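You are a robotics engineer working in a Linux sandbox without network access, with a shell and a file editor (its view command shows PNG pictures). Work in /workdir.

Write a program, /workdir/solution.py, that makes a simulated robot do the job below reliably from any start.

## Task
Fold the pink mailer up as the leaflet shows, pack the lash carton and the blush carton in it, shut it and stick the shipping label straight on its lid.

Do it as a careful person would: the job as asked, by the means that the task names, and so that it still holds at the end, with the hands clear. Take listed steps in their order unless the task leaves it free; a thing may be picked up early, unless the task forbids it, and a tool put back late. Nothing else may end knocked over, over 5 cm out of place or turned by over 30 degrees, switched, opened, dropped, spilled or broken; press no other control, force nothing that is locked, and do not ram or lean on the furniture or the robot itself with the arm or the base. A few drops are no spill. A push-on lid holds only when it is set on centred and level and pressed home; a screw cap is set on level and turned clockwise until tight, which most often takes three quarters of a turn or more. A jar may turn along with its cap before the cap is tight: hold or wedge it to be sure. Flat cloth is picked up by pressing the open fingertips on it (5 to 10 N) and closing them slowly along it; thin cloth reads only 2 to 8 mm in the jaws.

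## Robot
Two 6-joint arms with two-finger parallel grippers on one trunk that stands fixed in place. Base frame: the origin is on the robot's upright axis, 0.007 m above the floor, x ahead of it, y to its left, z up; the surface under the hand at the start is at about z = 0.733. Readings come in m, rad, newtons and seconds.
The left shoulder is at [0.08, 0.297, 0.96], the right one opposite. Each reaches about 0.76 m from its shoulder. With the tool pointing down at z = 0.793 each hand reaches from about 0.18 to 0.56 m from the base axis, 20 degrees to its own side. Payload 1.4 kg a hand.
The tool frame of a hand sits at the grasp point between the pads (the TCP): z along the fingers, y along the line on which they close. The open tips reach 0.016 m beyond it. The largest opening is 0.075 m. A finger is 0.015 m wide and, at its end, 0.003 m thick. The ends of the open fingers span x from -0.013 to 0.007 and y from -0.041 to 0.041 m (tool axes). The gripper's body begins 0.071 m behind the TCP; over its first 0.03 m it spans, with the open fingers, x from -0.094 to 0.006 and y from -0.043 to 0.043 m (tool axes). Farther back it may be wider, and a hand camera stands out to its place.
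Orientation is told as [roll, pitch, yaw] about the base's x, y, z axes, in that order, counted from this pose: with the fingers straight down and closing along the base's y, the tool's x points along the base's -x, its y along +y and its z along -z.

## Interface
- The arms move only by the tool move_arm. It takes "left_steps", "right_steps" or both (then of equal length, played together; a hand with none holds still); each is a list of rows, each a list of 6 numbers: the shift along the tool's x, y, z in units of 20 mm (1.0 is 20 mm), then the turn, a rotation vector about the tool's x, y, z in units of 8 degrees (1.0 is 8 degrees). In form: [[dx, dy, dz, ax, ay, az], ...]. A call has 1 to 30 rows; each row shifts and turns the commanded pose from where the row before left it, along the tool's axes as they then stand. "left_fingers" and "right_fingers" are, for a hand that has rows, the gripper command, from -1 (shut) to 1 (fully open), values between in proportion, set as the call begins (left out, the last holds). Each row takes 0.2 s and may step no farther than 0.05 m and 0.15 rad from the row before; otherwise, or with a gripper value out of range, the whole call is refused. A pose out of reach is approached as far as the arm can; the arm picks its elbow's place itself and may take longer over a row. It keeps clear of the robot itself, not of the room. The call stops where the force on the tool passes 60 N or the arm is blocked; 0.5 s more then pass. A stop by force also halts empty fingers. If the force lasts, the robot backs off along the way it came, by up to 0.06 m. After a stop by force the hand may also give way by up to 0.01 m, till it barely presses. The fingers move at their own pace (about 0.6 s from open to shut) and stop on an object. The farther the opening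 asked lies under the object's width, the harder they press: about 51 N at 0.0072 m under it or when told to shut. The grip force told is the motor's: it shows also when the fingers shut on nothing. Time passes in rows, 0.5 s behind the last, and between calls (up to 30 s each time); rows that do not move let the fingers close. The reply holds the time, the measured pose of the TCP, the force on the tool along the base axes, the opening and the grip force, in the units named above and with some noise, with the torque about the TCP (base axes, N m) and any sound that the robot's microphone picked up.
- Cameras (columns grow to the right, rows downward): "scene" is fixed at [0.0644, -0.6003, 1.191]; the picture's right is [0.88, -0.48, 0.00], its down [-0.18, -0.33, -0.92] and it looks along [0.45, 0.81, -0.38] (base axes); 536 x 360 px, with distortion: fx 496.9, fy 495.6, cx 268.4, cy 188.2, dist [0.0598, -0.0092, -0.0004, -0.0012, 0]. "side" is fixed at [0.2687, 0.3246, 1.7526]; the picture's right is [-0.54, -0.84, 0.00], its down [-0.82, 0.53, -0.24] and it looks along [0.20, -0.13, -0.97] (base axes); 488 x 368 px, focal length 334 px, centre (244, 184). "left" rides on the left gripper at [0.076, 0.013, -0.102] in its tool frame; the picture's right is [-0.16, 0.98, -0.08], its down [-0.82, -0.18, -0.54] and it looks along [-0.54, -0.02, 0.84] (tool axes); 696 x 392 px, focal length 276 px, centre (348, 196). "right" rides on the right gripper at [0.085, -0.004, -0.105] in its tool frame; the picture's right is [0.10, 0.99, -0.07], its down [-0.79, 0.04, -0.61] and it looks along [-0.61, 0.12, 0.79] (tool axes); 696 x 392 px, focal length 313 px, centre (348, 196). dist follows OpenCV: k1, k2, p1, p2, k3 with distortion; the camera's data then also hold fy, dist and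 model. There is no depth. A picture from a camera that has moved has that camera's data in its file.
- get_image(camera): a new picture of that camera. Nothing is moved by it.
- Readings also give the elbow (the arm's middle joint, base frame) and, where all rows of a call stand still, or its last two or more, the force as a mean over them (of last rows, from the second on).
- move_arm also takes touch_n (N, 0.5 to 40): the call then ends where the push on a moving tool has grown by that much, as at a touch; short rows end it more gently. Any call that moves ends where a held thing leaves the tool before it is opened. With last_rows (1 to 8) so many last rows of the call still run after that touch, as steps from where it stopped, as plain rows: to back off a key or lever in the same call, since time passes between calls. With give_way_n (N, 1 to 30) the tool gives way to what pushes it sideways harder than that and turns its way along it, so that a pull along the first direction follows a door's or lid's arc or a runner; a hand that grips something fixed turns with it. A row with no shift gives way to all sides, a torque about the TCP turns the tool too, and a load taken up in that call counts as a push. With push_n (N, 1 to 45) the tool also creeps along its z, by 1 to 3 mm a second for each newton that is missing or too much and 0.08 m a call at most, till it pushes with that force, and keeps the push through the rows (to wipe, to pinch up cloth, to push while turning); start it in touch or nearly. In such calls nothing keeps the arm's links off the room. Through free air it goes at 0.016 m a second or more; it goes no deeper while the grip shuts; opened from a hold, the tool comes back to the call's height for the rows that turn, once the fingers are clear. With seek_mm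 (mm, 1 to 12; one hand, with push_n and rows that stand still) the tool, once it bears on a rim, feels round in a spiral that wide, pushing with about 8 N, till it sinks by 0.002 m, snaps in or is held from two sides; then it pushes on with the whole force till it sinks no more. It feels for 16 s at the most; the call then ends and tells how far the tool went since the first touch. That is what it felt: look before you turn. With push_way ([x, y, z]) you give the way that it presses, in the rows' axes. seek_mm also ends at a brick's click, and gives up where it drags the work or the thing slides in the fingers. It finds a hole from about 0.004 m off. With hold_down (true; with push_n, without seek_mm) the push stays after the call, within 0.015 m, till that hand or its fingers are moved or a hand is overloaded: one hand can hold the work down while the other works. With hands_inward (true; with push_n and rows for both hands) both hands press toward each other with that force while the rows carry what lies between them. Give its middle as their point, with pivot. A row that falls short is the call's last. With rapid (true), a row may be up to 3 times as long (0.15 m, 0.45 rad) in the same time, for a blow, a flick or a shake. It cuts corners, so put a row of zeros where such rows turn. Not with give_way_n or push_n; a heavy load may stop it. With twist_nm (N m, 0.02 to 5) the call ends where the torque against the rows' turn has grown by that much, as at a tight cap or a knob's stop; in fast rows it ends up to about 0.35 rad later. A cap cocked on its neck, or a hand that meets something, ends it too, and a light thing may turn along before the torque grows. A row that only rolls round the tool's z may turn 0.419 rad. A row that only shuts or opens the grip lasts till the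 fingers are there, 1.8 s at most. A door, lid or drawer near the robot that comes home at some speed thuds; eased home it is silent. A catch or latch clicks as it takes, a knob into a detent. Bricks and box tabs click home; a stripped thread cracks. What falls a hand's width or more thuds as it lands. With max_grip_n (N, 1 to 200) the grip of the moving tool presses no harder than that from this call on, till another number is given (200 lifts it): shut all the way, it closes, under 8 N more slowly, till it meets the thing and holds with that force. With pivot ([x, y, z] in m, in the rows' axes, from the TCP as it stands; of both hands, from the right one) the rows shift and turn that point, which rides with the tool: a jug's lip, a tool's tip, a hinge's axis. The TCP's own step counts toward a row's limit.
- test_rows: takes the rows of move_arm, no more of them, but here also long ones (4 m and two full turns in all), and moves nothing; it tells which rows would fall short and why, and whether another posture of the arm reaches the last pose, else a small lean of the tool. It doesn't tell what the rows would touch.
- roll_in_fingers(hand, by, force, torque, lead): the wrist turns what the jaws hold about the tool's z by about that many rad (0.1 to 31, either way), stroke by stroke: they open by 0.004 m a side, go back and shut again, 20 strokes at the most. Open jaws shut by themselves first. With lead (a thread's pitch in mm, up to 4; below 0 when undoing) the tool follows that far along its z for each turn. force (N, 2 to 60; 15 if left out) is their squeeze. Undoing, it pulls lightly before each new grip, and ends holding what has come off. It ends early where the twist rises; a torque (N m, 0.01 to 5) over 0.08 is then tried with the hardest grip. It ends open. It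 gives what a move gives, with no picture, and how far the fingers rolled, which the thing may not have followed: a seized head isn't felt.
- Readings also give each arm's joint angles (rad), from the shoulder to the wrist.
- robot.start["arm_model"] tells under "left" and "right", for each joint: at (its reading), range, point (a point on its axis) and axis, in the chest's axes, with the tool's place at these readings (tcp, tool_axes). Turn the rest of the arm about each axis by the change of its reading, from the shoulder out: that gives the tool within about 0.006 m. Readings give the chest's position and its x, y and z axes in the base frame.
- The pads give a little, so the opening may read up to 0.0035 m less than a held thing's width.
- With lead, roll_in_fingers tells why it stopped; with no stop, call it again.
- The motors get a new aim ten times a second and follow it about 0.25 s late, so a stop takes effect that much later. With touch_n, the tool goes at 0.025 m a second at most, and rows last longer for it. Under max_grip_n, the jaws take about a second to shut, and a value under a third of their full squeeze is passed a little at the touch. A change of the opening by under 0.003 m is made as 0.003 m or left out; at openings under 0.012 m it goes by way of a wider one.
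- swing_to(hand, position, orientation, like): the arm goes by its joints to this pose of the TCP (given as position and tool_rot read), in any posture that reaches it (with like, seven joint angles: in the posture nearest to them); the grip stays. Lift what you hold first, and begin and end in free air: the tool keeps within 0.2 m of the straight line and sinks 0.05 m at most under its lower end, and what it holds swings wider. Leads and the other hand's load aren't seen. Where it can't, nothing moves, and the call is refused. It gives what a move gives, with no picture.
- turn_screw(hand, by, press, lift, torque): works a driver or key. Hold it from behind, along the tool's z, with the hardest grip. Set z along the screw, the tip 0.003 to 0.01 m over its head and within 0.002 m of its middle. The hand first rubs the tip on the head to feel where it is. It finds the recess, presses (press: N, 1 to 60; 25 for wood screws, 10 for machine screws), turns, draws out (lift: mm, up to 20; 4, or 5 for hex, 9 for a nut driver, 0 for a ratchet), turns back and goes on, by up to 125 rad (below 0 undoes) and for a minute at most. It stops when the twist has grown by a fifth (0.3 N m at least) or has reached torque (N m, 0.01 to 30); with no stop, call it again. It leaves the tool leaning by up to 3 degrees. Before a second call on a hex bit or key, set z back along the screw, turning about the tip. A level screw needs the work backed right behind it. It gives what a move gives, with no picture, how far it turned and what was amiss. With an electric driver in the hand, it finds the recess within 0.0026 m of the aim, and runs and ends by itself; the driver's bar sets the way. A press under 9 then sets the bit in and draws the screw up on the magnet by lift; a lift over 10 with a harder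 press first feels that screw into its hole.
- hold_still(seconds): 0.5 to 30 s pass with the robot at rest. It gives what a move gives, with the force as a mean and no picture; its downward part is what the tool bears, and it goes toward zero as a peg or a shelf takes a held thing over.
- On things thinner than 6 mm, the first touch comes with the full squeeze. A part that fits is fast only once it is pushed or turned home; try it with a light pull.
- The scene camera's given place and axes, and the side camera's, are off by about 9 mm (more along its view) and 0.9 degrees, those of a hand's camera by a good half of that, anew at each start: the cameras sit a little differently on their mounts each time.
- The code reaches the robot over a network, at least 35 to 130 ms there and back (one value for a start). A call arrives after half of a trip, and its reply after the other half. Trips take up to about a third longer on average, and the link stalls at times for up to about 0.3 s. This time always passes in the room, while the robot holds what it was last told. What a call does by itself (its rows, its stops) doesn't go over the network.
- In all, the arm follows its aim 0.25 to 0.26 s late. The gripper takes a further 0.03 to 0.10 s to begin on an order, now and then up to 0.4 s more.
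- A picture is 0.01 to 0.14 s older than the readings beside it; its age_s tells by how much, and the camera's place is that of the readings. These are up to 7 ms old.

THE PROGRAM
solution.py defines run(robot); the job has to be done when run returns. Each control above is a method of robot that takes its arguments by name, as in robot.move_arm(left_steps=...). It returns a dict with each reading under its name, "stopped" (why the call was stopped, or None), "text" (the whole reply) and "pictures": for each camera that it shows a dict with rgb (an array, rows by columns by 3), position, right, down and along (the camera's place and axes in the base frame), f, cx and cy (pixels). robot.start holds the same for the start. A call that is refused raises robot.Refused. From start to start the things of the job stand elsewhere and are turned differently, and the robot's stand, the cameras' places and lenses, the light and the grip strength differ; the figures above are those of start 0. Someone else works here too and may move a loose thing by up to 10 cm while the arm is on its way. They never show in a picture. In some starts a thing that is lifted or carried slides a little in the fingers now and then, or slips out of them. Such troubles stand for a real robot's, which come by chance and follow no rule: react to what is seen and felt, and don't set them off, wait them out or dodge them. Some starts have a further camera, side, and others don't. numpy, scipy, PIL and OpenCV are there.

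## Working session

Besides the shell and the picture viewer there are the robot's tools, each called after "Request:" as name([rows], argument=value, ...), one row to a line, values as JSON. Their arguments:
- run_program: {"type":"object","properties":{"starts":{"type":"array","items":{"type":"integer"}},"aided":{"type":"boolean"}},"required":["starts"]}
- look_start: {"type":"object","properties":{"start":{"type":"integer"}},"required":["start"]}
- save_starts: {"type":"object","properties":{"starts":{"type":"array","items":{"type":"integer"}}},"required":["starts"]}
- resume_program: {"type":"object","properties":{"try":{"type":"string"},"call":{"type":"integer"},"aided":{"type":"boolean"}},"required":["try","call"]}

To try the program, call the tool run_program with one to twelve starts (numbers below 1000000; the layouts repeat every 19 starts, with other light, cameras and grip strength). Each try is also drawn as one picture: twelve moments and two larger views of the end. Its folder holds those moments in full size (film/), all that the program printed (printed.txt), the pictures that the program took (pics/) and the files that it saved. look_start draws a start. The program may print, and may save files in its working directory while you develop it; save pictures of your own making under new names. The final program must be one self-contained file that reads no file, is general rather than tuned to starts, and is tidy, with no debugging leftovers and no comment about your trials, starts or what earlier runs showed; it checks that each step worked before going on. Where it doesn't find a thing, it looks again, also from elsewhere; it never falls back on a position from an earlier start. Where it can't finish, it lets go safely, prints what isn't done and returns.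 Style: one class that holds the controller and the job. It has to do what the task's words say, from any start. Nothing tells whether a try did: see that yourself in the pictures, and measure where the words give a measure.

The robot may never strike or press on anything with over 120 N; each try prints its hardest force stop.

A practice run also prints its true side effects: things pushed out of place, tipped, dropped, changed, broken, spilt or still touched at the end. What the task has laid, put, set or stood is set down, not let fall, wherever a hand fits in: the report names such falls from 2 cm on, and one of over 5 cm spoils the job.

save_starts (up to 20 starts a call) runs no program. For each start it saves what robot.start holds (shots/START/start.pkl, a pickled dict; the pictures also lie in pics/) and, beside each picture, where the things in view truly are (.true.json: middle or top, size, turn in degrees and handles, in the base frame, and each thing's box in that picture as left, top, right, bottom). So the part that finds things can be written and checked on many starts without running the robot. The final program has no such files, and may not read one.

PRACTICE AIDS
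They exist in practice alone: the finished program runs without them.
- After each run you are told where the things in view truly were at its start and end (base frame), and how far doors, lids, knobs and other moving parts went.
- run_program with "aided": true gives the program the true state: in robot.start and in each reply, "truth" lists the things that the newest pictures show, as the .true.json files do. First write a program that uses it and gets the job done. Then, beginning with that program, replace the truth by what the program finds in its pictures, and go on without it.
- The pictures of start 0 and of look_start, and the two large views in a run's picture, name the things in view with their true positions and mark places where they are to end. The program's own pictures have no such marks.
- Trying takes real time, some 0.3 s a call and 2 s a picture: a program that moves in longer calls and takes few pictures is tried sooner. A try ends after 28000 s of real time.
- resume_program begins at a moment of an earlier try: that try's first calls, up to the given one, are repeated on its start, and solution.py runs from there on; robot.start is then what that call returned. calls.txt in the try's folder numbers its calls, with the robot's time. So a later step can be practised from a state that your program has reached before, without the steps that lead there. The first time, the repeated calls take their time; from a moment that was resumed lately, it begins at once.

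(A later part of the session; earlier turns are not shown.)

```bash
cd /workdir && python3 - <<'E'
s=open('rep.py').read()
s=s.replace("""            W+='</body>'*7
""","""            W+='</body>'*7; eq+='<equality>'+''.join(f'<weld name="{h}>{k}" body1="{h}" body2="{k}" active="false" solref="0.004 1" solimp="0.995 0.999 0.001" torquescale="0.05"/>' for k in S.PANELS)+'</equality>'
""")
s=s.replace("""            if k%5==4:
                for i in range(d.ncon):
                    a1,b1=sorted(s.gn[x] for x in d.contact.geom[i])
                    if a1[1]=='.': mujoco.mj_contactForce(m,d,i,f); key=a1+'>'+b1; s.touch[key]=max(s.touch.get(key,0),f[0])
""","""            if k%5==4 or k==0:
                pads={}
                for i in range(d.ncon):
                    a1,b1=sorted(s.gn[x] for x in d.contact.geom[i])
                    if a1[1]=='.':
                        mujoco.mj_contactForce(m,d,i,f); key=a1+'>'+b1; h='left' if a1[0]=='L' else 'right'
                        if a1[2:]=='pad' and b1 in S.PANELS and f[0]>1: pads.setdefault((h,b1),set()).add(max(d.contact.geom[i]))
                        if not(b1 in S.PANELS and d.eq_active[m.equality(f'{h}>{b1}').id]): s.touch[key]=max(s.touch.get(key,0),f[0])
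                for h in S.SIDE:
                    for p in S.PANELS:
                        e=m.equality(f'{h}>{p}').id
                        if s.grip[h]>.01: d.eq_active[e]=0
                        elif len(pads.get((h,p),()))==2 and not d.eq_active[e] and d.actuator_force[8*(h=='right')+6]<-24 and d.qpos[s.qa[h]+6]<.0016:
                            G=S.invert(s.frame(h))@s.frame(p); m.eq_data[e,:10]=np.r_[0,0,0,G[:3,3]/1e3,np.roll(S.Rotation.from_matrix(G[:3,:3]).as_quat(),1)]; d.eq_active[e]=1
""")
s=s.replace("s.m.actuator_forcerange,[getattr","s.m.actuator_forcerange,s.m.eq_data,s.d.eq_active,[getattr").replace("s.m.actuator_forcerange[:],r=","s.m.actuator_forcerange[:],s.m.eq_data[:],s.d.eq_active[:],r=")
open('rep.py','w').write(s)
E
cat > t21.py <<'E'
from opt import *
def m(j,*a,**k):
    T=j.on_lid('left',*a,**k)[0]@pose(-TIP); q,m=arm_joints('left',T); i=np.minimum(q-LOW,HIGH-q).argmin()
    return '%4.0f/%d'%(m/DEG,i+1 if np.minimum(q-LOW,HIGH-q).min()<=m else 0)
for X,Y,d in((440,70,0),(440,140,0),(430,0,0)):
  j=J(BX(X,Y,d)); print(X,Y,d,'dips -40..40')
  for lift,tilt,angle,rake,back in ((100,-17,-17,36,45),(70,5,11,12,20),(30,25,34,0,6),(15,46,56,0,0),(15,48,82,0,0),(15,60,90,0,0)):
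    print(angle,' '.join(m(j,angle,(0,0,0),back,lift,tilt,dip,rake,56) for dip in(-40,-30,-20,-10,0,10,25,40)))
E
python3 t21.py
```

```text
440 70 0 dips -40..40
-17   50/5   27/0   -4/0  -38/0  -70/0 -101/0 -139/0 -169/0
11   20/4   27/5   17/5   11/5  -33/0  -73/0 -109/0 -136/0
34  -26/4  -21/4  -16/4  -16/4  -76/4  -59/0  -78/0  -96/0
56  -51/4  -48/4  -46/4  -48/4  -82/4  -41/4  -36/4  -35/4
82  -77/4  -77/4 -107/4 -103/4  -54/4    8/4   14/4   11/4
90  -96/4  -96/4  -95/4  -91/4  -62/6    8/5   23/5   24/4
440 140 0 dips -40..40
-17   46/5   19/0  -14/0  -47/0  -78/0 -106/0 -142/0 -169/0
11   22/4   19/5   11/5  -10/0  -57/0  -84/0 -113/0 -136/0
34  -31/4  -30/4  -33/4 -128/4  -76/4  -66/0  -82/0  -97/0
56  -59/4  -60/4 -119/4 -105/4  -81/4  -59/4  -47/4  -42/4
82 -100/4  -97/4  -92/4  -80/4  -57/4  -29/4   -9/4   -2/4
90  -89/4  -86/4  -81/4  -70/4  -62/6  -26/6    1/4   10/4
430 0 0 dips -40..40
-17   56/5   35/0    5/0  -27/0  -60/0  -93/0 -135/0 -168/0
11   18/4   31/4   25/5   16/5   -5/0  -54/0 -102/0 -133/0
34  -22/4  -15/4   -7/4    5/4    2/5  -40/0  -71/0  -93/0
56  -45/4  -38/4  -30/4  -16/4    4/5    6/5  -20/4  -30/0
82  -69/4  -65/4  -57/4  -40/4    5/5   10/5   24/5   24/4
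90  -79/4  -74/4  -66/4  -47/4    6/5   12/5   26/5   38/4
```

```bash
cd /workdir && python3 - <<'E'
s=open('src/e_fold.py').read()
a=s.index('        stages = ('); b=s.index('        self.grip("left"); status(self, "lid"')
s=s[:a]+'''        stages = ((60, 70, 5, 11, 1.2, -22, 33, 22), (80, 30, 25, 34, 1.4, -4, 29, 22), (93, 15, 48, 58, 1.4, 12, 22, 18),
                  (93, 15, 50, 78, 2.3, 22, 12, 10), (93, 15, 50, 92, 2.3, 28, 2, 0))
        pulls = [stage[4] * slant(180 + stage[3], 90) for stage in stages]
        self.move(left=[lid(angle, pull, back, lift, tilt, dip, rake, 50) for (_, lift, tilt, angle, _, dip, rake, back), pull in zip(stages, pulls)],
                  right=[wall(front, -pull, lift=lift) for (front, lift, *_), pull in zip(stages, pulls)]); status(self, "swung", "left", "right"); snap(self, "l")
        self.move(fingers={"left": 10}, left=[lid(92, pulls[-1], 0, 15, 50, gap=gap) for gap in (45, 25, 8)]); status(self, "near", "left")
'''+s[b:]
s=s.replace("dip=25,","dip=28,").replace("lid(84, (0, 0, 0), 0, 8, 25), lid(88, (0, 0, -3))","lid(90, (0, 0, 0), 0, 8, 25), lid(88, (0, 0, -3))")
open('src/e_fold.py','w').write(s)
E
./m.sh n=9 x=440 y=70 yaw=-90 clear=1 k=2 | tail -n +7
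```

```text
[11 19.4] 50 l[-116 -61 37] F[ 1 -5 4] w2.4  fw=52 lfe=42 | 
[12 22.1] over l[-115 -60 37] F[-0 -1 2] w2.3 box[ 3 -1 -0] -2 fw=50 lfe=41 | 
[14 24.3] pinch r[ 45 -74 22] F[ 1 -2 2] w2.4 box[3 0 1] -2 fw=50 lfe=41 | R.pad>front:23
[15 26.8] up l[-120 -79 121] F[-5 1 2] w2.5 r[ 44 -71 124] F[ 2 0 -0] w2.5 box[ 1 -1 81] 0 tilt21 bw=4 fw=28 lfe=-12 liw=-7 low=-17 lwt=-8 l=3 | L.slider>left_inner:6 L.fin>left_inner:2
[16 28.3] off l[-160 -92 140] F[ 8 -1 1] w40.0 box[ 5 -2 77] -1 tilt20 bw=3 fw=30 lfe=14 l=3 | L.fin>left_inner:2
[17 31.6] by l[-165 153 31] F[ 0 -5 1] w56.0 box[ 5 -0 81] -1 tilt19 fw=23 lfe=15 | L.cam>left_inner:1
[18 32.9] in l[-104 177 34] F[ 0 -8 2] w56.0 box[ 5 -1 79] -1 tilt19 fw=23 lfe=15 | L.cam>left_inner:1
[19 37.0] swung l[-70 -18 221] F[-2 4 1] w56.0 r[ 43 -40 50] F[ 1 -2 0] w2.4 box[-1 16 13] 0 tilt9 bw=5 fw=81 lfe=15 l=3 | L.cam>left_inner:0 L.pad>left_wing:4
[20 38.1] near l[-70 -1 223] F[ 2 -5 -2] w10.0 box[-0 18 13] -0 tilt9 bw=5 fw=80 lfe=15 l=4 | 
[21 39.0] lid l[-70 -0 223] F[ 1 -3 -1] w0.0 r[ 44 -38 50] F[ 0 -1 0] w2.4 box[ 0 19 13] -0 tilt9 bw=5 fw=80 lfe=15 l=4 | 
[22 46.0] held l[-70 0 222] F[ 0 -0 0] w0.0 box[ 2 20 13] -0 tilt9 bw=5 fw=80 lfe=15 l=4 | 
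[23 47.3] down l[-74 53 108] F[ 2 -4 -0] w0.0 r[ 45 -49 31] F[-2 5 1] w2.4 box[ 2 11 1] -0 tilt1 fw=84 lfe=15 | 
[24 50.4] off r[198 -11 151] F[ 0 -5 -1] w30.0 box[ 3 26 0] 1 fw=47 lfe=15 | R.pad>front:3
[25 52.9] over l[-80 -42 63] F[-4 2 4] w0.0 box[ 3 26 0] 1 fw=46 lfe=15 | 
[27 60.6] hold l[-93 59 60] F[ 1 -1 0] w0.0 box[ 3 26 -0] 1 fw=46 lfe=16 | 
[28 60.6] seen box[ 3 26 -0] 1 fw=46 lfe=16 | 
took 6 s
```

View /workdir/v/rep.png

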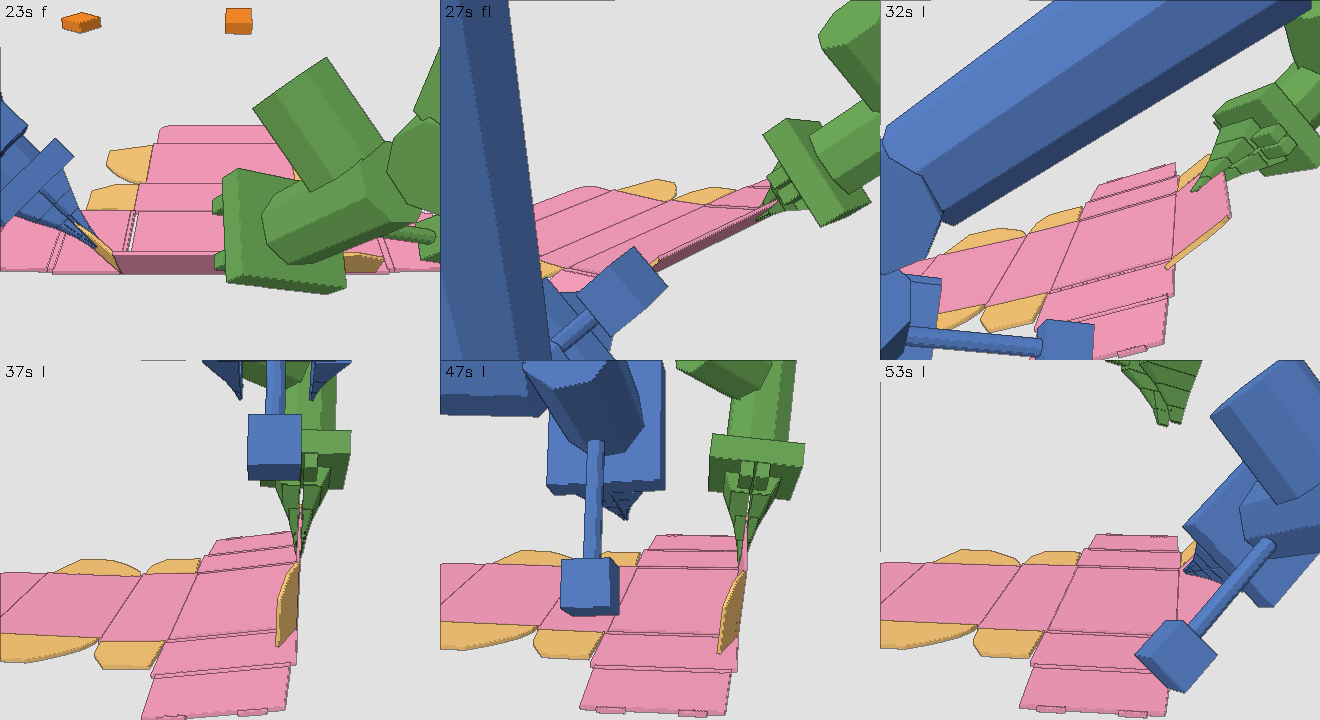

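```bash
cd /workdir && python3 - <<'E'
s=open('src/e_fold.py').read()
a=s.index('        self.move(left=[on_ear(50, (0, 0, 0), 0), on_ear(50, (0, 0, 0), 60, -10)'); b=s.index('    def raise_back_wall')
s=s[:a]+'''        self.move(fingers={"left": 26}, left=[on_ear(50, (0, 0, 0), back) for back in (0, 0, 0, 50)]); status(self, "off", "left")

'''+s[b:]
s=s.replace('''        def on_ear(angle, push, lift=0, ear=0, back=0):
            frame = pose((0, 0, lift)) @ folded({"front": angle, "left front ear": ear})["left front ear"]
            along = unit(slant(48, 0) + [0, 0.45, 0])
            return self.near("left", place - back * along, along, push=push, on=frame)
''','''        def on_ear(angle, push, back=0):
            along = unit(slant(48, 0) + [0, 0.45, 0])
            return self.near("left", place - back * along, along, push=push, on=folded({"front": angle})["front"])
''')
a=s.index('        self.move(left=[lid(angle, pull, back, lift'); b=s.index('        self.move(fingers={"left": 10}')
s=s[:a]+'''        for (front, lift, tilt, angle, _, dip, rake, back), pull in zip(stages, pulls):
            self.move(left=[lid(angle, pull, back, lift, tilt, dip, rake, 50)], right=[wall(front, -pull, lift=lift)]); status(self, "swung", "left", "right"); snap(self, "b",.8,(0,20,110))
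'''+s[b:]
s=s.replace('status(self, "by", "left"); snap(self, "l")','status(self, "by", "left")').replace('status(self, "in", "left")\n        stages','status(self, "in", "left"); snap(self, "b")\n        stages')
open('src/e_fold.py','w').write(s)
E
./m.sh n=9 x=440 y=70 yaw=-90 clear=1 k=1 >/dev/null; ./m.sh front n=9 x=440 y=70 yaw=-90 clear=1 k=1 | head -9
```

```text
[1 28.9] by l[-165 153 30] F[ 0 -5 1] w56.0 box[ 5 -1 79] -2 tilt18 fw=24 lfe=20 | L.fing>left_inner:2 L.tip>left_inner:8
[2 30.2] in l[-104 177 33] F[ 0 -8 1] w56.0 box[ 5 -1 79] -2 tilt18 fw=24 lfe=20 | L.cam>left_inner:2
[3 31.5] swung l[-76 163 142] F[-1 5 0] w56.0 r[ 46 -71 93] F[ 2 -4 0] w2.4 box[ 4 -3 51] -1 tilt17 bw=5 fw=42 lfe=19 l=4 | L.pad>left_wing:5
[4 32.6] swung l[-73 123 176] F[ 2 -2 -2] w56.0 r[ 43 -56 61] F[ 2 -4 1] w2.4 box[ 0 5 21] -0 tilt12 bw=7 fw=66 lfe=19 l=5 | 
[5 33.9] swung l[-77 59 225] F[-1 4 1] w56.0 r[ 42 -46 49] F[ 2 -5 1] w2.5 box[-2 10 12] 1 tilt8 bw=5 fw=82 lfe=19 | 
[6 35.2] swung l[-74 12 232] F[-2 4 1] w56.0 r[ 43 -41 49] F[ 1 -3 1] w2.4 box[-1 14 12] 0 tilt8 bw=5 fw=82 lfe=19 l=3 | 
[7 36.3] swung l[-70 -18 221] F[-2 4 1] w56.0 r[ 44 -39 50] F[ 0 -1 0] w2.4 box[ 0 17 13] 0 tilt8 bw=5 fw=81 lfe=19 l=3 | 
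[8 37.4] near l[-70 -1 223] F[ 2 -5 -2] w10.0 box[ 1 18 13] -0 tilt8 bw=5 fw=81 lfe=19 l=3 | 
[9 38.3] lid l[-70 -0 223] F[ 1 -3 -1] w0.0 r[ 44 -38 50] F[ 0 -0 0] w2.4 box[ 1 19 13] -0 tilt8 bw=5 fw=81 lfe=19 l=3 | 
```

View /workdir/v/rep.png

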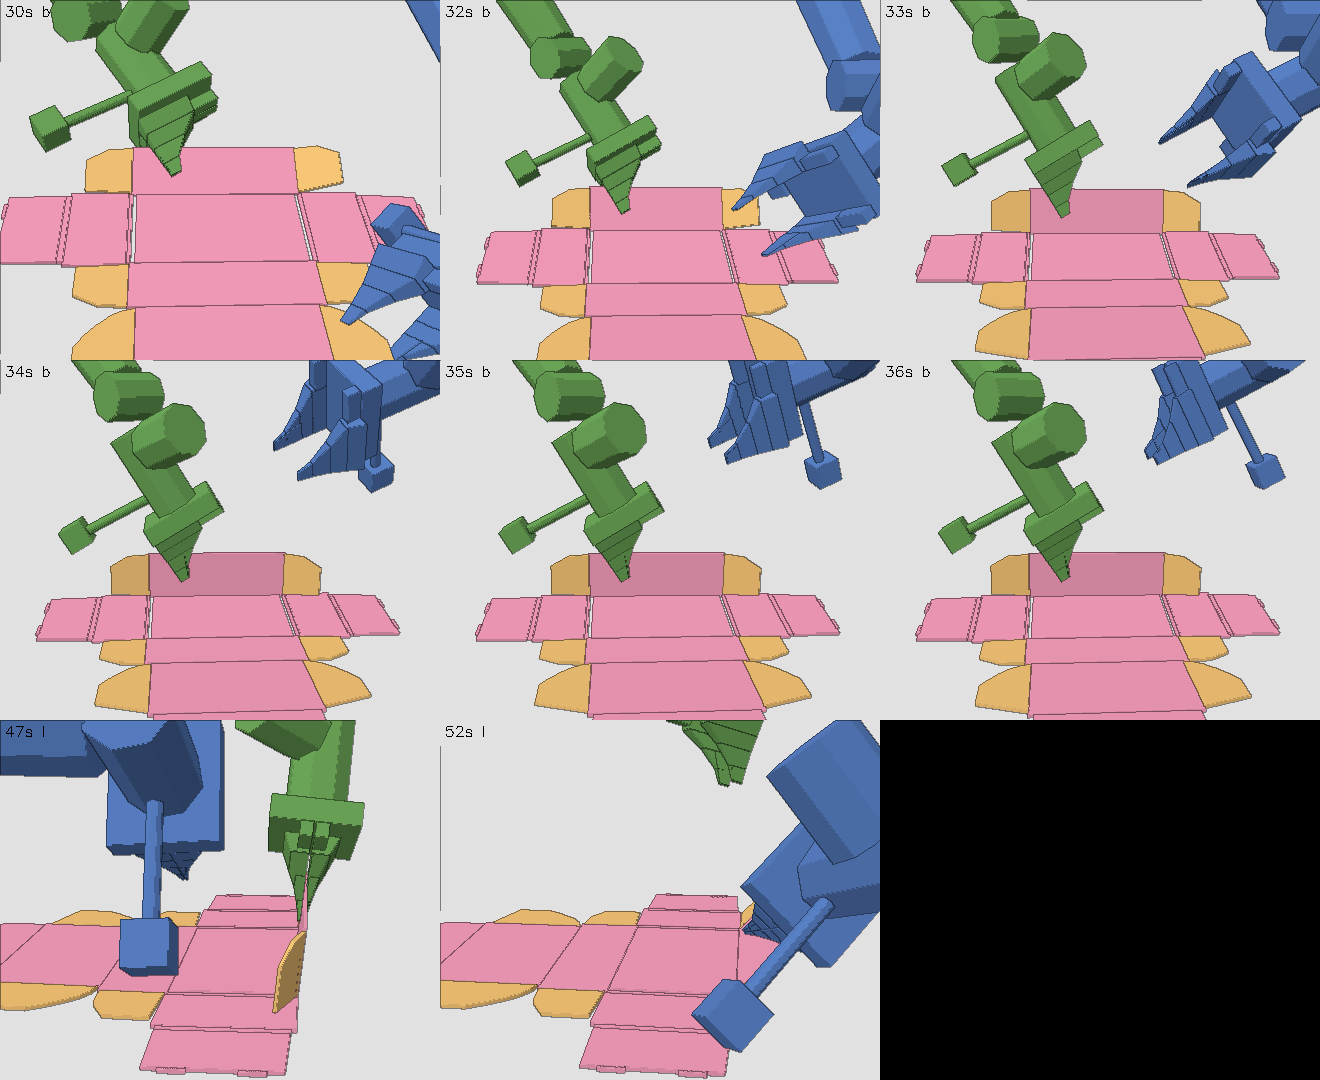

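```bash
cd /workdir && cat > dev/x.py <<'E'
def experiment(j,tag):
    self=j
    lid = lambda *a, **k: self.on_lid("left", *a, **k)
    wall = lambda *a, **k: self.on_front_wall("right", *a, **k)
    low = lambda x, y, z: self.near("left", (x, y, z), slant(54, 25), pad=(0, 0, 28))
    self.move(fingers={"left": 56}, speed=200, right=[wall(42, lift=100)], left=[self.shifted("left", (-30, 0, 20)), low(-200, 130, 110), low(-180, 155, 9)])
    self.move(speed=100, left=[low(-120, 178, 9)]); a=j.goal['left'][0]; b=lid(11,(0,0,1),22,70,5,-22,33,50)[0]; snap(j,'B t',3,(-120,170,30))
    for u in (.1,.2,.3,.45):
        j.move(left=[(between(a,b,u),np.zeros(3))]); status(j,u,'left'); snap(j,'B',3,(-120,170,0))
E
./build.sh dev/x.py && python3 rep.py front n=9 x=440 y=70 yaw=-90 clear=1
```

```text
[3 30.9] 0.1 l[-103 177 39] F[-2 8 -1] w56.0 box[ 6 -1 79] -2 tilt18 fw=24 lfe=20 | L.fing>left_inner:2 L.tip>left_inner:8 L.cam>left_inner:2
[4 31.6] 0.2 l[-102 176 46] F[-2 8 -1] w56.1 box[ 8 0 80] -2 tilt18 fw=24 lfe=19 | L.pad>left_wing:2
[5 32.3] 0.3 l[-101 176 57] F[-2 7 -1] w56.1 box[12 1 80] -3 tilt18 fw=24 lfe=19 | L.pad>left_wing:4 L.tip>left_wing:2
[6 33.0] 0.45 l[-94 172 76] F[-2 6 -0] w56.0 box[ 5 -1 79] -2 tilt18 fw=24 lfe=19 | 
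took 1 s
```

View /workdir/v/rep.png

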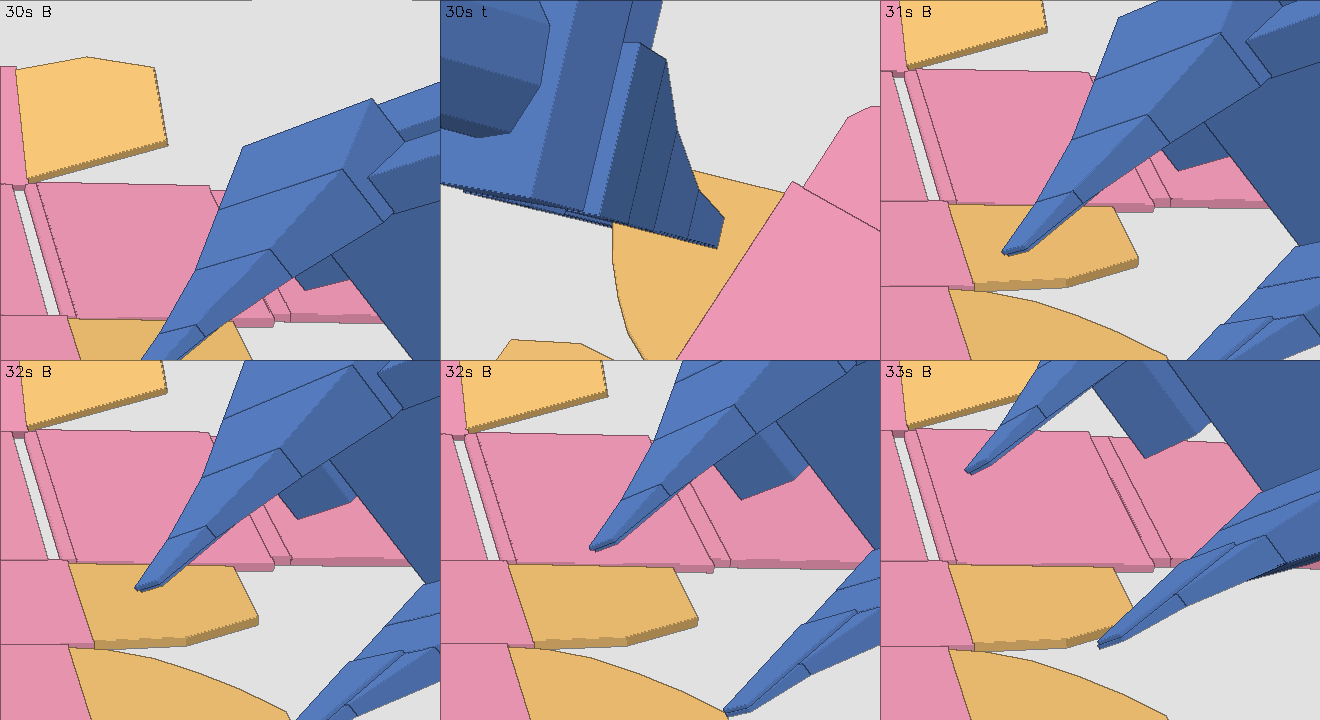

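```bash
cd /workdir && python3 - <<'E'
s=open('src/e_fold.py').read()
a=s.index('        low = lambda x, y, z: self.near("left", (x, y, z), slant(54'); b=s.index('        stages = (')
s=s[:a]+'''        low = lambda x, y, z, lean=52: self.near("left", (x, y, z), slant(lean, 25), pad=(0, 0, 33))
        self.move(fingers={"left": 66}, speed=200, right=[wall(angle, lift=z) for angle, z in ((45, 0), (40, 40), (38, 110))],
                  left=[self.shifted("left", (-20, 0, 40)), low(-190, 130, 70), low(-185, 148, 9)]); status(self, "by", "left")
        self.move(speed=100, left=[low(-112, 180, 9), low(-94, 186, 26, 62)]); status(self, "in", "left"); snap(self, "b")
'''+s[b:]
s=s.replace("dip, rake, 50)]","dip, rake, 62)]").replace("for gap in (45, 25, 8)","for gap in (50, 28, 8)").replace('snap(self, "b",.8,(0,20,110))','angle>50 and snap(self, "b",.8,(0,20,110))').replace("-22, 33, 22)","-25, 26, 22)")
open('src/e_fold.py','w').write(s)
E
./m.sh front n=9 x=440 y=70 yaw=-90 clear=1 k=1
```

```text
[1 28.5] by l[-166 146 33] F[ 0 -5 0] w66.0 box[ 9 -0 85] -2 tilt19 fw=20 lfe=20 | 
[2 30.2] in l[-81 188 49] F[-2 9 -1] w66.1 box[16 2 86] -3 tilt18 fw=20 lfe=20 | L.cam>left_inner:0 L.pad>left_wing:2 L.cam>left_top:1
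[3 31.5] swung l[-87 167 137] F[-2 6 -2] w66.1 r[ 54 -69 91] F[ 4 -5 1] w2.4 box[15 2 74] -3 tilt10 bw=6 fw=69 lfe=20 llw=7 | L.pad>left_wing:5
[4 32.8] swung l[-90 127 167] F[-2 -1 -3] w66.2 r[ 53 -49 62] F[ 5 -5 1] w2.4 box[13 8 62] -4 tilt31 bw=5 fw=109 lfe=20 llw=4 | L.pad>left_wing:4
[5 34.1] swung l[-102 67 205] F[-5 6 -3] w66.4 r[ 48 -40 55] F[ 7 -6 3] w2.4 box[ 5 -0 69] -2 tilt47 bw=8 fw=138 llw=9 | L.pad>left_wing:8
[6 35.4] swung l[-73 6 233] F[-1 3 0] w66.0 r[ 50 -38 46] F[ 2 -1 0] w2.4 box[ 8 19 11] -1 tilt6 bw=3 fw=84 lfe=14 llw=28 | L.pad>left_wing:7 L.tip>left_wing:6
[7 36.5] swung l[-70 -24 221] F[-2 4 1] w66.0 r[ 49 -39 47] F[ 1 -1 -0] w2.4 box[ 6 18 12] -1 tilt5 fw=85 lfe=14 llw=28 | 
[8 37.6] near l[-69 -1 223] F[ 2 -5 -2] w10.0 box[ 5 18 13] -1 tilt5 fw=85 lfe=14 llw=28 | 
[9 38.5] lid l[-69 -1 223] F[ 1 -3 -1] w0.0 r[ 47 -39 47] F[ 0 -0 -0] w2.4 box[ 5 18 13] -1 tilt5 fw=85 lfe=14 llw=28 | 
[10 45.5] held l[-70 0 222] F[ 0 -0 0] w0.0 box[ 3 17 12] -0 tilt6 fw=84 lfe=15 llw=28 | 
[11 46.8] down l[-74 53 108] F[ 2 -4 -0] w0.0 r[ 45 -54 29] F[-1 4 1] w2.4 box[ 2 5 -0] -1 fw=86 lfe=15 llw=28 | 
[12 49.9] off r[198 -11 151] F[ 0 -5 -1] w30.0 box[ 2 5 -0] -0 fw=79 lfe=15 llw=28 | 
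[13 52.4] over l[-80 -42 63] F[-4 2 4] w0.0 box[ 2 5 -0] -0 fw=79 lfe=15 llw=27 | 
[15 60.1] hold l[-93 59 60] F[ 1 -1 0] w0.0 box[ 2 5 -0] -0 fw=78 lfe=15 llw=27 | L.fing>left_front_ear:1
[16 60.1] seen box[ 2 5 -0] -0 fw=78 lfe=15 llw=27 | 
took 2 s
```

```bash
cd /workdir && python3 - <<'E'
s=open('src/e_fold.py').read()
a=s.index('    def on_lid'); b=s.index('    def raise_front_wall')
s=s[:a]+'''    def on_lid(self, hand, angle, push=(0, 0, 0), depth=62, lift=0, tilt=0, dip=28, rake=0, gap=0, wall=None):
        """The path point at which a hand has the lid's wing between its jaws, the floor tilted about its front edge."""
        wall = angle if wall is None else wall
        frame = pose((0, -56.5, lift), turn(0, tilt * DEG)) @ pose((0, 56.5, 0))
        frame = frame @ folded({"back": wall - tilt, "lid": angle - wall})["lid"]
        along = turn(1, rake * DEG) @ slant(90, -dip)
        return self.near(hand, (-132, 186, CARD / 2) + depth * along, along, (0, -1, 0), push, (0, 0, gap / 2), frame)

'''+s[b:]
a=s.index('        stages = ('); b=s.index('    def fold_ear')
s=s[:a]+'''        stages = ((60, 70, 5, 11, 1.2, -25, 26, 62), (80, 30, 25, 34, 1.4, -4, 29, 30), (93, 15, 48, 58, 1.4, 12, 22, 6),
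                  (93, 15, 50, 78, 2.3, 22, 15, 6), (93, 15, 50, 90, 2.3, 30, 11, 6))
        pulls = [stage[4] * slant(180 + stage[3], 90) for stage in stages]
        for (front, lift, tilt, angle, _, dip, rake, gap), pull in zip(stages, pulls):
            self.move(fingers={"left": gap + 3}, left=[lid(angle, pull, 32, lift, tilt, dip, rake, gap)], right=[wall(front, -pull, lift=lift)]); status(self, "swung", "left", "right"); angle>50 and snap(self, "b",.8,(0,20,110))
        self.grip("left"); status(self, "lid", "left", "right")
        self.note(self.robot.hold_still(seconds=7)); status(self, "held", "left")
        wing = lambda angle, press, lift=0, tilt=0: lid(angle, (0, 0, -press), 32, lift, tilt, 30, 11)
        self.move(left=[wing(90, 0, 8, 25), wing(88, 3)], right=[wall(90, lift=8), wall(86, (0, 0, -1))]); status(self, "down", "left", "right"); snap(self, "l")
        self.move(fingers={"right": 30}, right=[wall(84, back=back) for back in (0, 0, 60)] + [self.stand_by("right")]); status(self, "off", "right")
        self.move(left=[wing(angle, 5) for angle in (100, 115, 130, 140)]); status(self, "over", "left"); snap(self, "f")
        self.note(self.robot.hold_still(seconds=5))
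        self.move(left=[wing(120, 3), wing(100, 2), wing(76, 1)]); status(self, "back", "left")
        self.move(fingers={"left": 24}, left=[wing(76, 0)] * 2 + [lid(80)]); status(self, "deep", "left")
        self.grip("left")
        self.move(left=[lid(80, (0, 0, -12.5))]); status(self, "hold", "left"); snap(self, "f")

'''+s[b:]
open('src/e_fold.py','w').write(s)
E
./m.sh front n=9 x=440 y=70 yaw=-90 clear=1 k=1
```

```text
[1 28.5] by l[-166 146 33] F[ 0 -5 0] w66.0 box[ 9 -0 85] -2 tilt19 fw=20 lfe=20 | 
[2 30.2] in l[-81 188 49] F[-2 9 -1] w66.1 box[16 2 86] -3 tilt18 fw=20 lfe=20 | L.cam>left_inner:0 L.pad>left_wing:2 L.cam>left_top:1
[3 31.5] swung l[-97 196 120] F[-1 6 -2] w65.1 r[ 52 -65 96] F[ 3 -4 1] w2.4 box[13 8 72] -4 tilt2 bw=6 fw=60 lfe=20 llw=6 l=3 | L.pad>left_wing:3 L.cam>left_top:1
[4 32.8] swung l[-97 154 154] F[ 1 -2 -1] w33.0 r[ 47 -58 57] F[ 2 -4 0] w2.4 box[ 5 4 20] -1 tilt9 bw=4 fw=70 lfe=20 l=3 | L.pad>left_wing:4
[5 34.1] swung l[-99 90 203] F[-1 5 1] w9.0 r[ 44 -47 47] F[ 2 -5 0] w2.4 box[-0 9 11] 0 tilt7 bw=4 fw=84 lfe=20 | 
[6 35.2] swung l[-101 41 218] F[-2 5 1] w9.0 r[ 45 -43 47] F[ 1 -3 0] w2.4 box[ 1 13 11] 0 tilt7 bw=4 fw=83 lfe=20 | 
[7 36.1] swung l[-103 12 214] F[-3 5 2] w9.0 r[ 45 -41 48] F[ 1 -2 0] w2.4 box[ 2 15 12] -0 tilt7 bw=4 fw=83 lfe=19 l=3 | 
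[8 37.0] lid l[-103 12 213] F[-2 3 1] w0.0 r[ 45 -40 48] F[ 0 -1 0] w2.4 box[ 2 16 12] -0 tilt7 bw=4 fw=83 lfe=19 l=3 | 
[9 44.0] held l[-101 11 214] F[-0 0 -0] w0.0 box[ 4 19 12] -1 tilt7 bw=4 fw=82 lfe=19 l=3 | 
[10 45.3] down l[-109 58 100] F[ 1 -4 0] w0.0 r[ 44 -50 30] F[-2 5 1] w2.4 box[0 9 1] -0 tilt1 fw=84 lfe=19 | 
[11 48.4] off r[198 -11 151] F[ 0 -5 -1] w30.0 box[ 2 23 -0] 1 fw=50 lfe=19 | R.pad>front:3
[12 50.9] over l[-106 -33 63] F[1 3 4] w0.0 box[ 2 23 -0] 1 fw=50 lfe=19 | 
[14 58.4] back l[-110 88 106] F[ 2 -8 -1] w0.0 box[ 2 23 -0] 1 fw=49 lfe=19 | 
[15 59.7] deep l[-80 74 100] F[ 2 -7 -1] w24.0 box[ 2 23 -0] 1 fw=49 lfe=19 | 
[17 61.7] hold l[-101 54 42] F[-1 2 1] w0.0 box[ 2 23 -0] 1 fw=49 lfe=19 | 
[18 61.7] seen box[ 2 23 -0] 1 fw=49 lfe=19 | 
took 2 s
```

```bash
cd /workdir && python3 - <<'E'
s=open('src/e_fold.py').read()
s=s.replace('on=pose((0, 0, lift)) @ folded({"front": angle})["front"])','on=pose((0, -lift / 3, lift)) @ folded({"front": angle})["front"])')
s=s.replace('pose((0, -56.5, lift), turn','pose((0, -56.5 - lift / 3, lift), turn')
s=s.replace("(-132, 186, CARD / 2) + depth * along","(-96, 184, CARD / 2) + depth * along").replace("depth=62","depth=24")
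a=s.index('        low = lambda x, y, z, lean=52'); b=s.index('        pulls = [')
s=s[:a]+'''        low = lambda x, y, z: self.near("left", (x, y, z), slant(53, 12), pad=(0, 0, 36))
        self.move(fingers={"left": 72}, speed=200, right=[wall(angle, lift=z) for angle, z in ((45, 0), (42, 60), (48, 150))],
                  left=[self.shifted("left", (-20, 0, 40)), low(-200, 120, 70), low(-195, 105, 7)]); status(self, "by", "left"); snap(self, "b")
        self.move(speed=100, left=[low(-96, 116, 7)]); status(self, "in", "left"); snap(self, "b")
        stages = ((55, 110, -6, 0, 1.0, -18, 27, 66), (66, 70, 8, 16, 1.2, -14, 27, 24), (80, 30, 25, 34, 1.4, -4, 27, 6), (93, 15, 48, 58, 1.4, 12, 22, 6),
                  (93, 15, 50, 78, 2.3, 22, 15, 6), (93, 15, 50, 90, 2.3, 30, 11, 6))
'''+s[b:]
s=s.replace("pull, 32, lift","pull, 0, lift").replace("-press), 32, lift","-press), 0, lift").replace("angle>50 and snap","angle==58 and snap")
open('src/e_fold.py','w').write(s)
E
./m.sh front n=9 x=440 y=70 yaw=-90 clear=1 k=1
```

```text
[1 28.5] by l[-173 106 37] F[-2 5 1] w72.0 box[ 8 -53 118] -2 tilt26 fw=22 lfe=20 | 
[2 30.0] in l[-76 118 37] F[-2 7 -0] w72.0 box[ 9 -56 115] -1 tilt27 bw=3 fw=21 lfe=20 low=-4 | L.cam>left_inner:2 L.fing>left_wing:0
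[3 31.3] swung l[-86 151 125] F[-2 7 -1] w69.1 r[ 52 -107 133] F[ 3 -4 2] w2.4 box[ 12 -33 104] -3 tilt5 bw=5 fw=50 lfe=20 llw=6 | L.fing>left_wing:2 L.cam>left_inner:1 L.pad>left_wing:4
[4 32.4] swung l[-97 155 129] F[-3 7 -2] w27.1 r[ 53 -87 95] F[ 4 -4 1] w2.4 box[ 13 -18 79] -3 tilt11 bw=5 fw=77 lfe=20 llw=7 | L.pad>left_wing:3
[5 33.5] swung l[-105 145 149] F[-3 6 -2] w9.3 r[ 53 -64 58] F[ 4 -5 1] w2.4 box[13 -7 57] -4 tilt29 bw=4 fw=108 lfe=19 llw=10 | L.pad>left_wing:6
[6 34.8] swung l[-114 88 201] F[-5 6 -1] w9.3 r[ 50 -52 46] F[ 6 -6 1] w2.4 box[ 7 -13 58] -1 tilt46 bw=10 fw=137 llw=12 l=4 | L.pad>left_wing:8
[7 35.9] swung l[-114 43 220] F[-6 7 -0] w9.3 r[ 48 -50 46] F[ 5 -4 1] w2.5 box[ 4 -13 59] 1 tilt47 bw=22 fw=138 llw=26 l=6 | L.pad>left_wing:7
[8 36.8] swung l[-114 17 223] F[-6 8 1] w9.6 r[ 46 -52 46] F[ 4 -4 0] w2.5 box[ 2 -16 59] 2 tilt47 bw=32 fw=138 llw=31 l=5 | L.pad>left_wing:7 R.j5>lid:2
[9 37.7] lid l[-120 20 223] F[-5 7 -0] w4.4 r[ 45 -53 46] F[ 5 -5 -0] w2.4 box[ -0 -17 58] 3 tilt47 bw=31 fw=137 llw=17 l=8 | R.j5>lid:7 L.pad>left_wing:24 L.fing>left_wing:14
[10 44.7] held l[-119 18 221] F[-4 6 -0] w3.3 box[ 0 -18 56] 4 tilt47 bw=32 fw=136 lfe=3 llw=13 l=10 | R.j5>lid:7 L.pad>left_wing:24
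[11 46.0] down l[-107 65 124] F[-0 -2 1] w3.0 r[ 55 -56 30] F[2 2 6] w2.4 box[13 3 1] -1 tilt1 bw=80 fw=87 lfe=14 llw=14 l=6 | R.j5>lid:6
[12 49.1] off r[198 -11 151] F[ 0 -5 -1] w30.0 box[ 20 -10 1] -0 tilt1 bw=76 fw=81 lfe=14 llw=13 l=9 | 
[13 51.6] over l[-98 -41 79] F[-2 2 9] w3.0 box[ 24 -11 -0] -2 bw=135 fw=80 lfe=14 llw=13 l=3 | 
[15 59.1] back l[-99 86 119] F[ 2 -8 -1] w2.9 box[27 9 0] 3 bw=74 fw=79 lfe=15 llw=9 | 
[16 60.4] deep l[-78 77 116] F[ 2 -8 -1] w24.0 box[27 8 -0] 3 bw=75 fw=79 lfe=15 llw=9 | 
[18 62.4] hold l[-77 78 116] F[ 0 -2 13] w2.5 box[ 20 -11 3] -5 tilt2 bw=77 fw=79 lfe=15 llw=6 l=3 | L.pad>left_wing:38
[19 62.4] seen box[ 20 -11 3] -5 tilt2 bw=77 fw=79 lfe=15 llw=6 l=3 | 
took 4 s
```

```bash
cd /workdir && python3 - <<'E'
import re
s=open('src/a_head.py').read()
s=s.replace('''def spot(frame, place, rot, push=(0, 0, 0)):
    """A point of a path, given in a frame: the fingertips' pose and the force with which they push."""
    return frame @ pose(place, rot), frame[:3, :3] @ np.asarray(push, float)
''','''def spot(frame, place, rot, push=(0, 0, 0), at=None):
    """A point of a path, given in a frame: the fingertips' pose, and their force and torque for a push at a point."""
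    torque = np.zeros(3) if at is None else np.cross(np.subtract(at, place), push)
    return frame @ pose(place, rot), np.array([push, torque]) @ frame[:3, :3].T
''')
s=s.replace('''def joint_torques(frames, point, force):
    """The torque about each joint of a force that acts at a point of the hand."""''','''def joint_torques(frames, point, force, torque=None):
    """The torque about each joint of a force and a torque that act at a point of the hand."""''')
s=s.replace("    return np.cross(axes, point - places) @ force\n","    return np.cross(axes, point - places) @ force + (0 if torque is None else axes @ torque)\n")
s=s.replace("BASE = np.eye(4)\n","BASE = np.eye(4)\nSLACK = np.zeros((2, 3))\n")
open('src/a_head.py','w').write(s)
s=open('src/b_core.py').read()
s=s.replace("pose(TIP), np.zeros(3))","pose(TIP), SLACK)").replace("(self.tip(hand), np.zeros(3))","(self.tip(hand), SLACK)")
s=s.replace("tip[:3, 3], push) *","tip[:3, 3], *push) *")
s=s.replace('''            if hold[2] < -12:
                paths[hand] = [(tip, np.r_[-0.8 * push[:2], hold[2]]) for _, push in paths[OTHER[hand]]]''','''            if hold[0, 2] < -12:
                paths[hand] = [(tip, np.array([[*-0.8 * push[0, :2], hold[0, 2]], hold[1]]))
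                               for _, push in paths[OTHER[hand]]]''')
s=s.replace("np.linalg.norm(push - self.goal[hand][1]) / 6","np.linalg.norm(push[0] - self.goal[hand][1][0]) / 6").replace("(tip, np.asarray(push, float))","(tip, push)")
open('src/b_core.py','w').write(s)
s=open('src/c_calib.py').read().replace("pose(TIP), np.zeros(3))","pose(TIP), SLACK)"); open('src/c_calib.py','w').write(s)
s=open('src/e_fold.py').read()
s=s.replace("pad=(0, 0, 0), on=BASE):","pad=(0, 0, 0), on=BASE, at=None):").replace("rot, mirror @ push)","rot, mirror @ push, None if at is None else mirror @ at)")
s=s.replace("@ self.goal[hand][0], np.zeros(3)","@ self.goal[hand][0], SLACK")
s=s.replace("gap=0, wall=None):","gap=0, wall=None, at=None):").replace("(0, 0, gap / 2), frame)","(0, 0, gap / 2), frame, at)")
a=s.index('        stages = ('); b=s.index('    def fold_ear')
s=s[:a]+'''        stages = ((55, 110, -6, 0, 1.0, -18, 27, 66), (66, 70, 8, 15, 1.2, -14, 27, 24), (78, 30, 28, 35, 1.4, -4, 27, 6), (80, 15, 50, 58, 1.4, 12, 22, 6),
                  (70, 15, 68, 76, 1.4, 22, 15, 6), (62, 15, 80, 90, 1.6, 30, 11, 6))
        pulls = [stage[4] * slant(180 + stage[3], 90) for stage in stages]
        for (front, lift, tilt, angle, _, dip, rake, gap), pull in zip(stages, pulls):
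            self.move(fingers={"left": gap + 3}, left=[lid(angle, pull, 0, lift, tilt, dip, rake, gap)], right=[wall(front, -pull, lift=lift)]); status(self, "swung", "left", "right"); angle==58 and snap(self, "b",.8,(0,20,110))
        self.grip("left"); status(self, "lid", "left", "right")
        self.note(self.robot.hold_still(seconds=7)); status(self, "held", "left")
        depth = self.place_of("left")[0] + 96 + self.place_of("right")[0] + 45
        wing = lambda angle, press, lift=0, tilt=0: lid(angle, (0, 0, -press), depth, lift, tilt, 30, 11, at=(0, 10, 0))
        self.move(left=[wing(90, 0, 12, 54), wing(90, 0, 8, 27), wing(88, 3)], right=[wall(68, lift=12), wall(76, lift=8), wall(84, (0, 0, -1))]); status(self, "down", "left", "right"); snap(self, "l")
        self.move(fingers={"right": 30}, right=[wall(84, back=back) for back in (0, 0, 60)] + [self.stand_by("right")]); status(self, "off", "right")
        self.move(left=[wing(angle, 5) for angle in (100, 115, 130, 142)]); status(self, "over", "left"); snap(self, "f")
        self.note(self.robot.hold_still(seconds=5))
        self.move(left=[wing(120, 3), wing(100, 2), wing(78, 1)]); status(self, "back", "left")

    def hold_lid(self, hand):
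        angle = self.angles["back"]
        self.move(fingers={hand: 24}, **{hand: [self.shifted(hand, (0, 0, 0))] * 2 + [self.on_lid(hand, angle + self.angles["lid"], wall=angle)]}); status(self, "deep", hand)
        self.grip(hand)
        self.lean_lid(hand, 78); snap(self, "f")

    def lean_lid(self, hand, wall, lid=0):
        self.move(**{hand: [self.on_lid(hand, wall + lid, (0, 0, -12.5), wall=wall, at=(0, 56, 0))]}); status(self, "hold", hand)

'''+s[b:]
open('src/e_fold.py','w').write(s)
s=open('dev/e10.py').read()
s=s[:s.index("    yield 'rears'")]+'''    yield 'rears',lambda:(j.hold_lid('left'),relocate(j),j.fold_ear('right','back'),j.fold_ear('right','front'),j.right_front_wall('right'))
    yield 'rside',lambda:(j.lean_lid('left',86),j.roll_side('right'))
    yield 'rseat',lambda:(j.lean_lid('left',89,3),j.seat_side('right'))
'''
open('dev/e10.py','w').write(s)
for f in ('opt.py','feas.py'):
    s=open(f).read()
    s=s.replace("        w=(widths or {}).get(h,0);","        push=push[0]; w=(widths or {}).get(h,0);").replace("np.asarray(g[1],float)","np.asarray(g[1][0],float)")
    open(f,'w').write(s)
E
./m.sh n=9 x=440 y=70 yaw=-90 clear=1 | tail -n +15
```

```text
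[20 33.3] swung l[-105 142 156] F[-3 6 -2] w9.3 r[ 54 -65 58] F[ 5 -5 1] w2.4 box[13 -8 58] -4 tilt31 bw=4 fw=108 lfe=19 llw=9 | L.pad>left_wing:8
[21 34.6] swung l[-109 82 207] F[-5 5 -1] w9.3 r[ 52 -58 45] F[ 5 -4 2] w2.4 box[ 10 -17 61] -3 tilt53 bw=5 fw=132 lfe=6 llw=9 | L.pad>left_wing:5
[22 35.7] swung l[-106 14 240] F[-5 6 0] w9.2 r[ 47 -63 43] F[ 0 2 -0] w2.4 box[ 4 -31 68] -1 tilt68 bw=9 fw=137 lfe=3 llw=8 l=5 | L.pad>left_wing:4
[23 36.8] swung l[-105 -41 250] F[-5 6 1] w9.2 r[ 44 -68 43] F[ 0 1 -1] w2.5 box[ -0 -43 72] 1 tilt77 bw=12 fw=138 llw=9 l=6 | L.pad>left_wing:4
[24 37.7] lid l[-106 -39 249] F[-3 3 -0] w2.4 r[ 43 -72 42] F[ 2 -2 -0] w2.5 box[ -1 -47 71] 1 tilt77 bw=11 fw=138 llw=11 l=4 | L.pad>left_wing:10
[25 44.7] held l[-104 -41 249] F[-1 2 -1] w2.5 box[ 1 -48 70] 2 tilt77 bw=10 fw=138 llw=10 l=4 | 
[26 46.6] down l[-113 76 137] F[1 0 3] w2.5 r[ 44 -70 30] F[ 4 -7 5] w2.5 box[ -2 -18 22] 3 tilt22 bw=9 fw=106 lfe=14 llw=8 l=62 | 
[27 49.7] off r[198 -11 151] F[ 0 -5 -1] w30.0 box[ 19 -24 19] 14 tilt19 bw=6 fw=81 lfe=15 llw=-3 l=63 | R.pad>front:2 R.fing>front:2
command:358 <move:383 <raise_back_wall:702 <experiment:871 RuntimeError("the left hand can't reach [392. 173. 820.]")
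took 6 s
```

```bash
cd /workdir && python3 - <<'E'
s=open('src/e_fold.py').read()
a=s.index('        wing = lambda angle'); b=s.index('    def hold_lid')
s=s[:a]+'''        wing = lambda angle, pull, press, lift=0, tilt=0: lid(angle, (0, -pull, -press), depth, lift, tilt, 30, 11)
        self.move(left=[wing(90, 3.5, 2, 15, 74), wing(90, 3.5, 4, 12, 54), wing(90, 3, 4, 8, 27), wing(88, 2, 4)],
                  right=[wall(angle, (0, pull, up), lift=z) for angle, pull, up, z in ((62, 3.5, 2, 15), (68, 3.5, 4, 12), (76, 3, 3, 8), (84, 1.5, -1, 0))]); status(self, "down", "left", "right"); snap(self, "l")
        self.move(left=[wing(84, 0.5, 7)], right=[wall(84)])
        self.move(fingers={"right": 30}, right=[wall(84, back=back) for back in (0, 0, 60)] + [self.stand_by("right")]); status(self, "off", "right")
        self.move(left=[wing(100, 1, 8), wing(115, 1, 7), wing(130, 0.5, 6), wing(142, 0, 5)]); status(self, "over", "left"); snap(self, "f")
        self.note(self.robot.hold_still(seconds=5))
        self.move(left=[wing(120, 0, 3), wing(100, 0, 2), wing(80, 0, 1)]); status(self, "back", "left")

'''+s[b:]
open('src/e_fold.py','w').write(s)
E
./m.sh front n=9 x=440 y=70 yaw=-90 clear=1 | tail -n +11; cat > t21.py <<'E'
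from opt import *
def m(j,*a,**k):
    T=j.on_lid('left',*a,**k)[0]@pose(-TIP); q,m=arm_joints('left',T); i=np.minimum(q-LOW,HIGH-q).argmin()
    return '%3.0f/%d'%(m/DEG,i+1 if np.minimum(q-LOW,HIGH-q).min()<=m else 0)+' G'[int(body_gap(arm_frames('left',q))<0)]
for dip,rake in((30,11),(22,11),(25,22),(18,30)):
 print(dip,rake,'lid 70 80 90 110 125 135 142')
 for X,Y,d in((440,140,0),(440,70,0),(430,0,0)):
  j=J(BX(X,Y,d)); print('  %3d'%Y,' '.join(m(j,a,(0,0,0),-8,0,0,dip,rake) for a in(70,80,90,110,125,135,142)))
E
python3 t21.py
```

```text
[11 46.8] down l[-114 75 136] F[1 2 4] w2.5 r[ 43 -71 30] F[ 4 -8 5] w2.5 box[ -3 -18 21] 4 tilt21 bw=12 fw=105 lfe=14 llw=8 l=60 | 
[13 50.6] off r[198 -11 151] F[ 0 -5 -1] w30.0 box[ 18 -40 14] 15 tilt10 bw=6 fw=82 lfe=14 l=65 | R.fing>front:2 R.pad>front:5
command:358 <move:383 <raise_back_wall:704 <experiment:873 RuntimeError("the left hand can't reach [392. 173. 820.]")
took 3 s
30 11 lid 70 80 90 110 125 135 142
  140 -15/4   16/4   28/5   24/5   19/5   15/5   13/5 
   70  12/0   30/5   30/5   29/5   24/3   15/3   -8/4 
    0  24/0   32/5   34/5   38/5   21/3    3/4  -18/4 
22 11 lid 70 80 90 110 125 135 142
  140  -6/4   16/4   20/5   14/6    6/6    0/6   -4/6 
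   70  21/0   22/5   21/5   20/5   18/5   10/4  -14/4 
    0  24/5   25/5   26/5   29/5   19/4   -8/4  -26/4 
25 22 lid 70 80 90 110 125 135 142
  140  29/5   27/5   25/5   19/5   15/5  -12/4  -44/4 
   70  31/5   30/5   30/5   29/5    6/4  -28/4  -48/4 
    0  34/5   36/5   37/5   29/3   -3/4  -31/4  -48/4 
18 30 lid 70 80 90 110 125 135 142
  140  27/5   25/5   23/5   17/5  -32/4  -68/4  -86/4 
   70  32/5   31/5   31/5   12/4  -33/4  -59/4  -71/4 
    0  38/5   39/5   41/5    6/4  -33/4  -55/4  -66/4 
```

```bash
cd /workdir && python3 - <<'E'
s=open('src/e_fold.py').read()
a=s.index('        self.move(left=[wing(90, 3.5, 2, 15, 74)'); b=s.index('        self.move(left=[wing(84, 0.5, 7)]')
s=s[:a]+'''        self.move(left=[wing(90, 3, 1, 15, 78), wing(90, 3, 2, 15, 62)], right=[wall(66, (0, 3, 1), lift=15), wall(86, (0, 3, 2), lift=15)]); status(self, "crease", "left", "right")
        self.move(left=[wing(90, 3, 4, 12, 45), wing(90, 3, 4, 8, 22), wing(88, 2, 4)],
                  right=[wall(angle, (0, pull, up), lift=z) for angle, pull, up, z in ((80, 3, 4, 12), (80, 3, 3, 8), (84, 1.5, -1, 0))]); status(self, "down", "left", "right"); snap(self, "l")
'''+s[b:]
s=s.replace("wing(130, 0.5, 6), wing(142, 0, 5)]","wing(132, 0.5, 6)]")
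open('src/e_fold.py','w').write(s)
E
./m.sh front n=9 x=440 y=70 yaw=-90 clear=1 | tail -n +11
```

```text
[11 46.0] crease l[-112 -8 238] F[ 1 0 -1] w2.5 r[ 39 -60 49] F[ 3 -9 -1] w2.4 box[ -7 -29 67] 5 tilt56 bw=32 fw=138 llw=7 l=3 | R.j5>lid:2
[12 47.7] down l[-108 56 123] F[ 1 -3 3] w2.5 r[ 44 -63 29] F[ 3 -6 3] w2.5 box[-2 -5 -0] 2 bw=81 fw=83 lfe=14 llw=9 l=7 | 
[14 51.5] off r[198 -11 151] F[ 0 -5 -1] w30.0 box[ 3 -4 -0] 6 bw=73 fw=81 lfe=14 llw=6 l=10 | 
[15 53.8] over l[-104 -34 94] F[-2 1 8] w2.5 box[ 7 -8 8] 2 tilt4 bw=127 fw=81 lfe=14 llw=7 low=4 l=4 | 
[17 60.9] back l[-108 77 126] F[ 1 -7 -1] w2.5 box[10 20 2] 11 tilt2 bw=77 fw=80 lfe=15 | 
[18 60.9] seen box[10 20 2] 11 tilt2 bw=77 fw=80 lfe=15 | 
[19 62.0] deep l[-77 83 117] F[-2 2 1] w24.0 box[ 0 -2 -0] 1 bw=74 fw=80 lfe=15 | 
[21 64.0] hold l[-76 84 117] F[ 1 -2 13] w2.6 box[ 1 -2 -0] 1 bw=72 fw=80 lfe=15 l=7 | L.pad>lid:10 L.pad>left_wing:4
[22 64.0] seen box[ 1 -2 -0] 1 bw=72 fw=80 lfe=15 l=7 | 
command:358 <move:383 <fold_ear:727 <<lambda>:866 <experiment:874 RuntimeError("the right hand can't reach [ 543. -111.  834.]")
took 4 s
```

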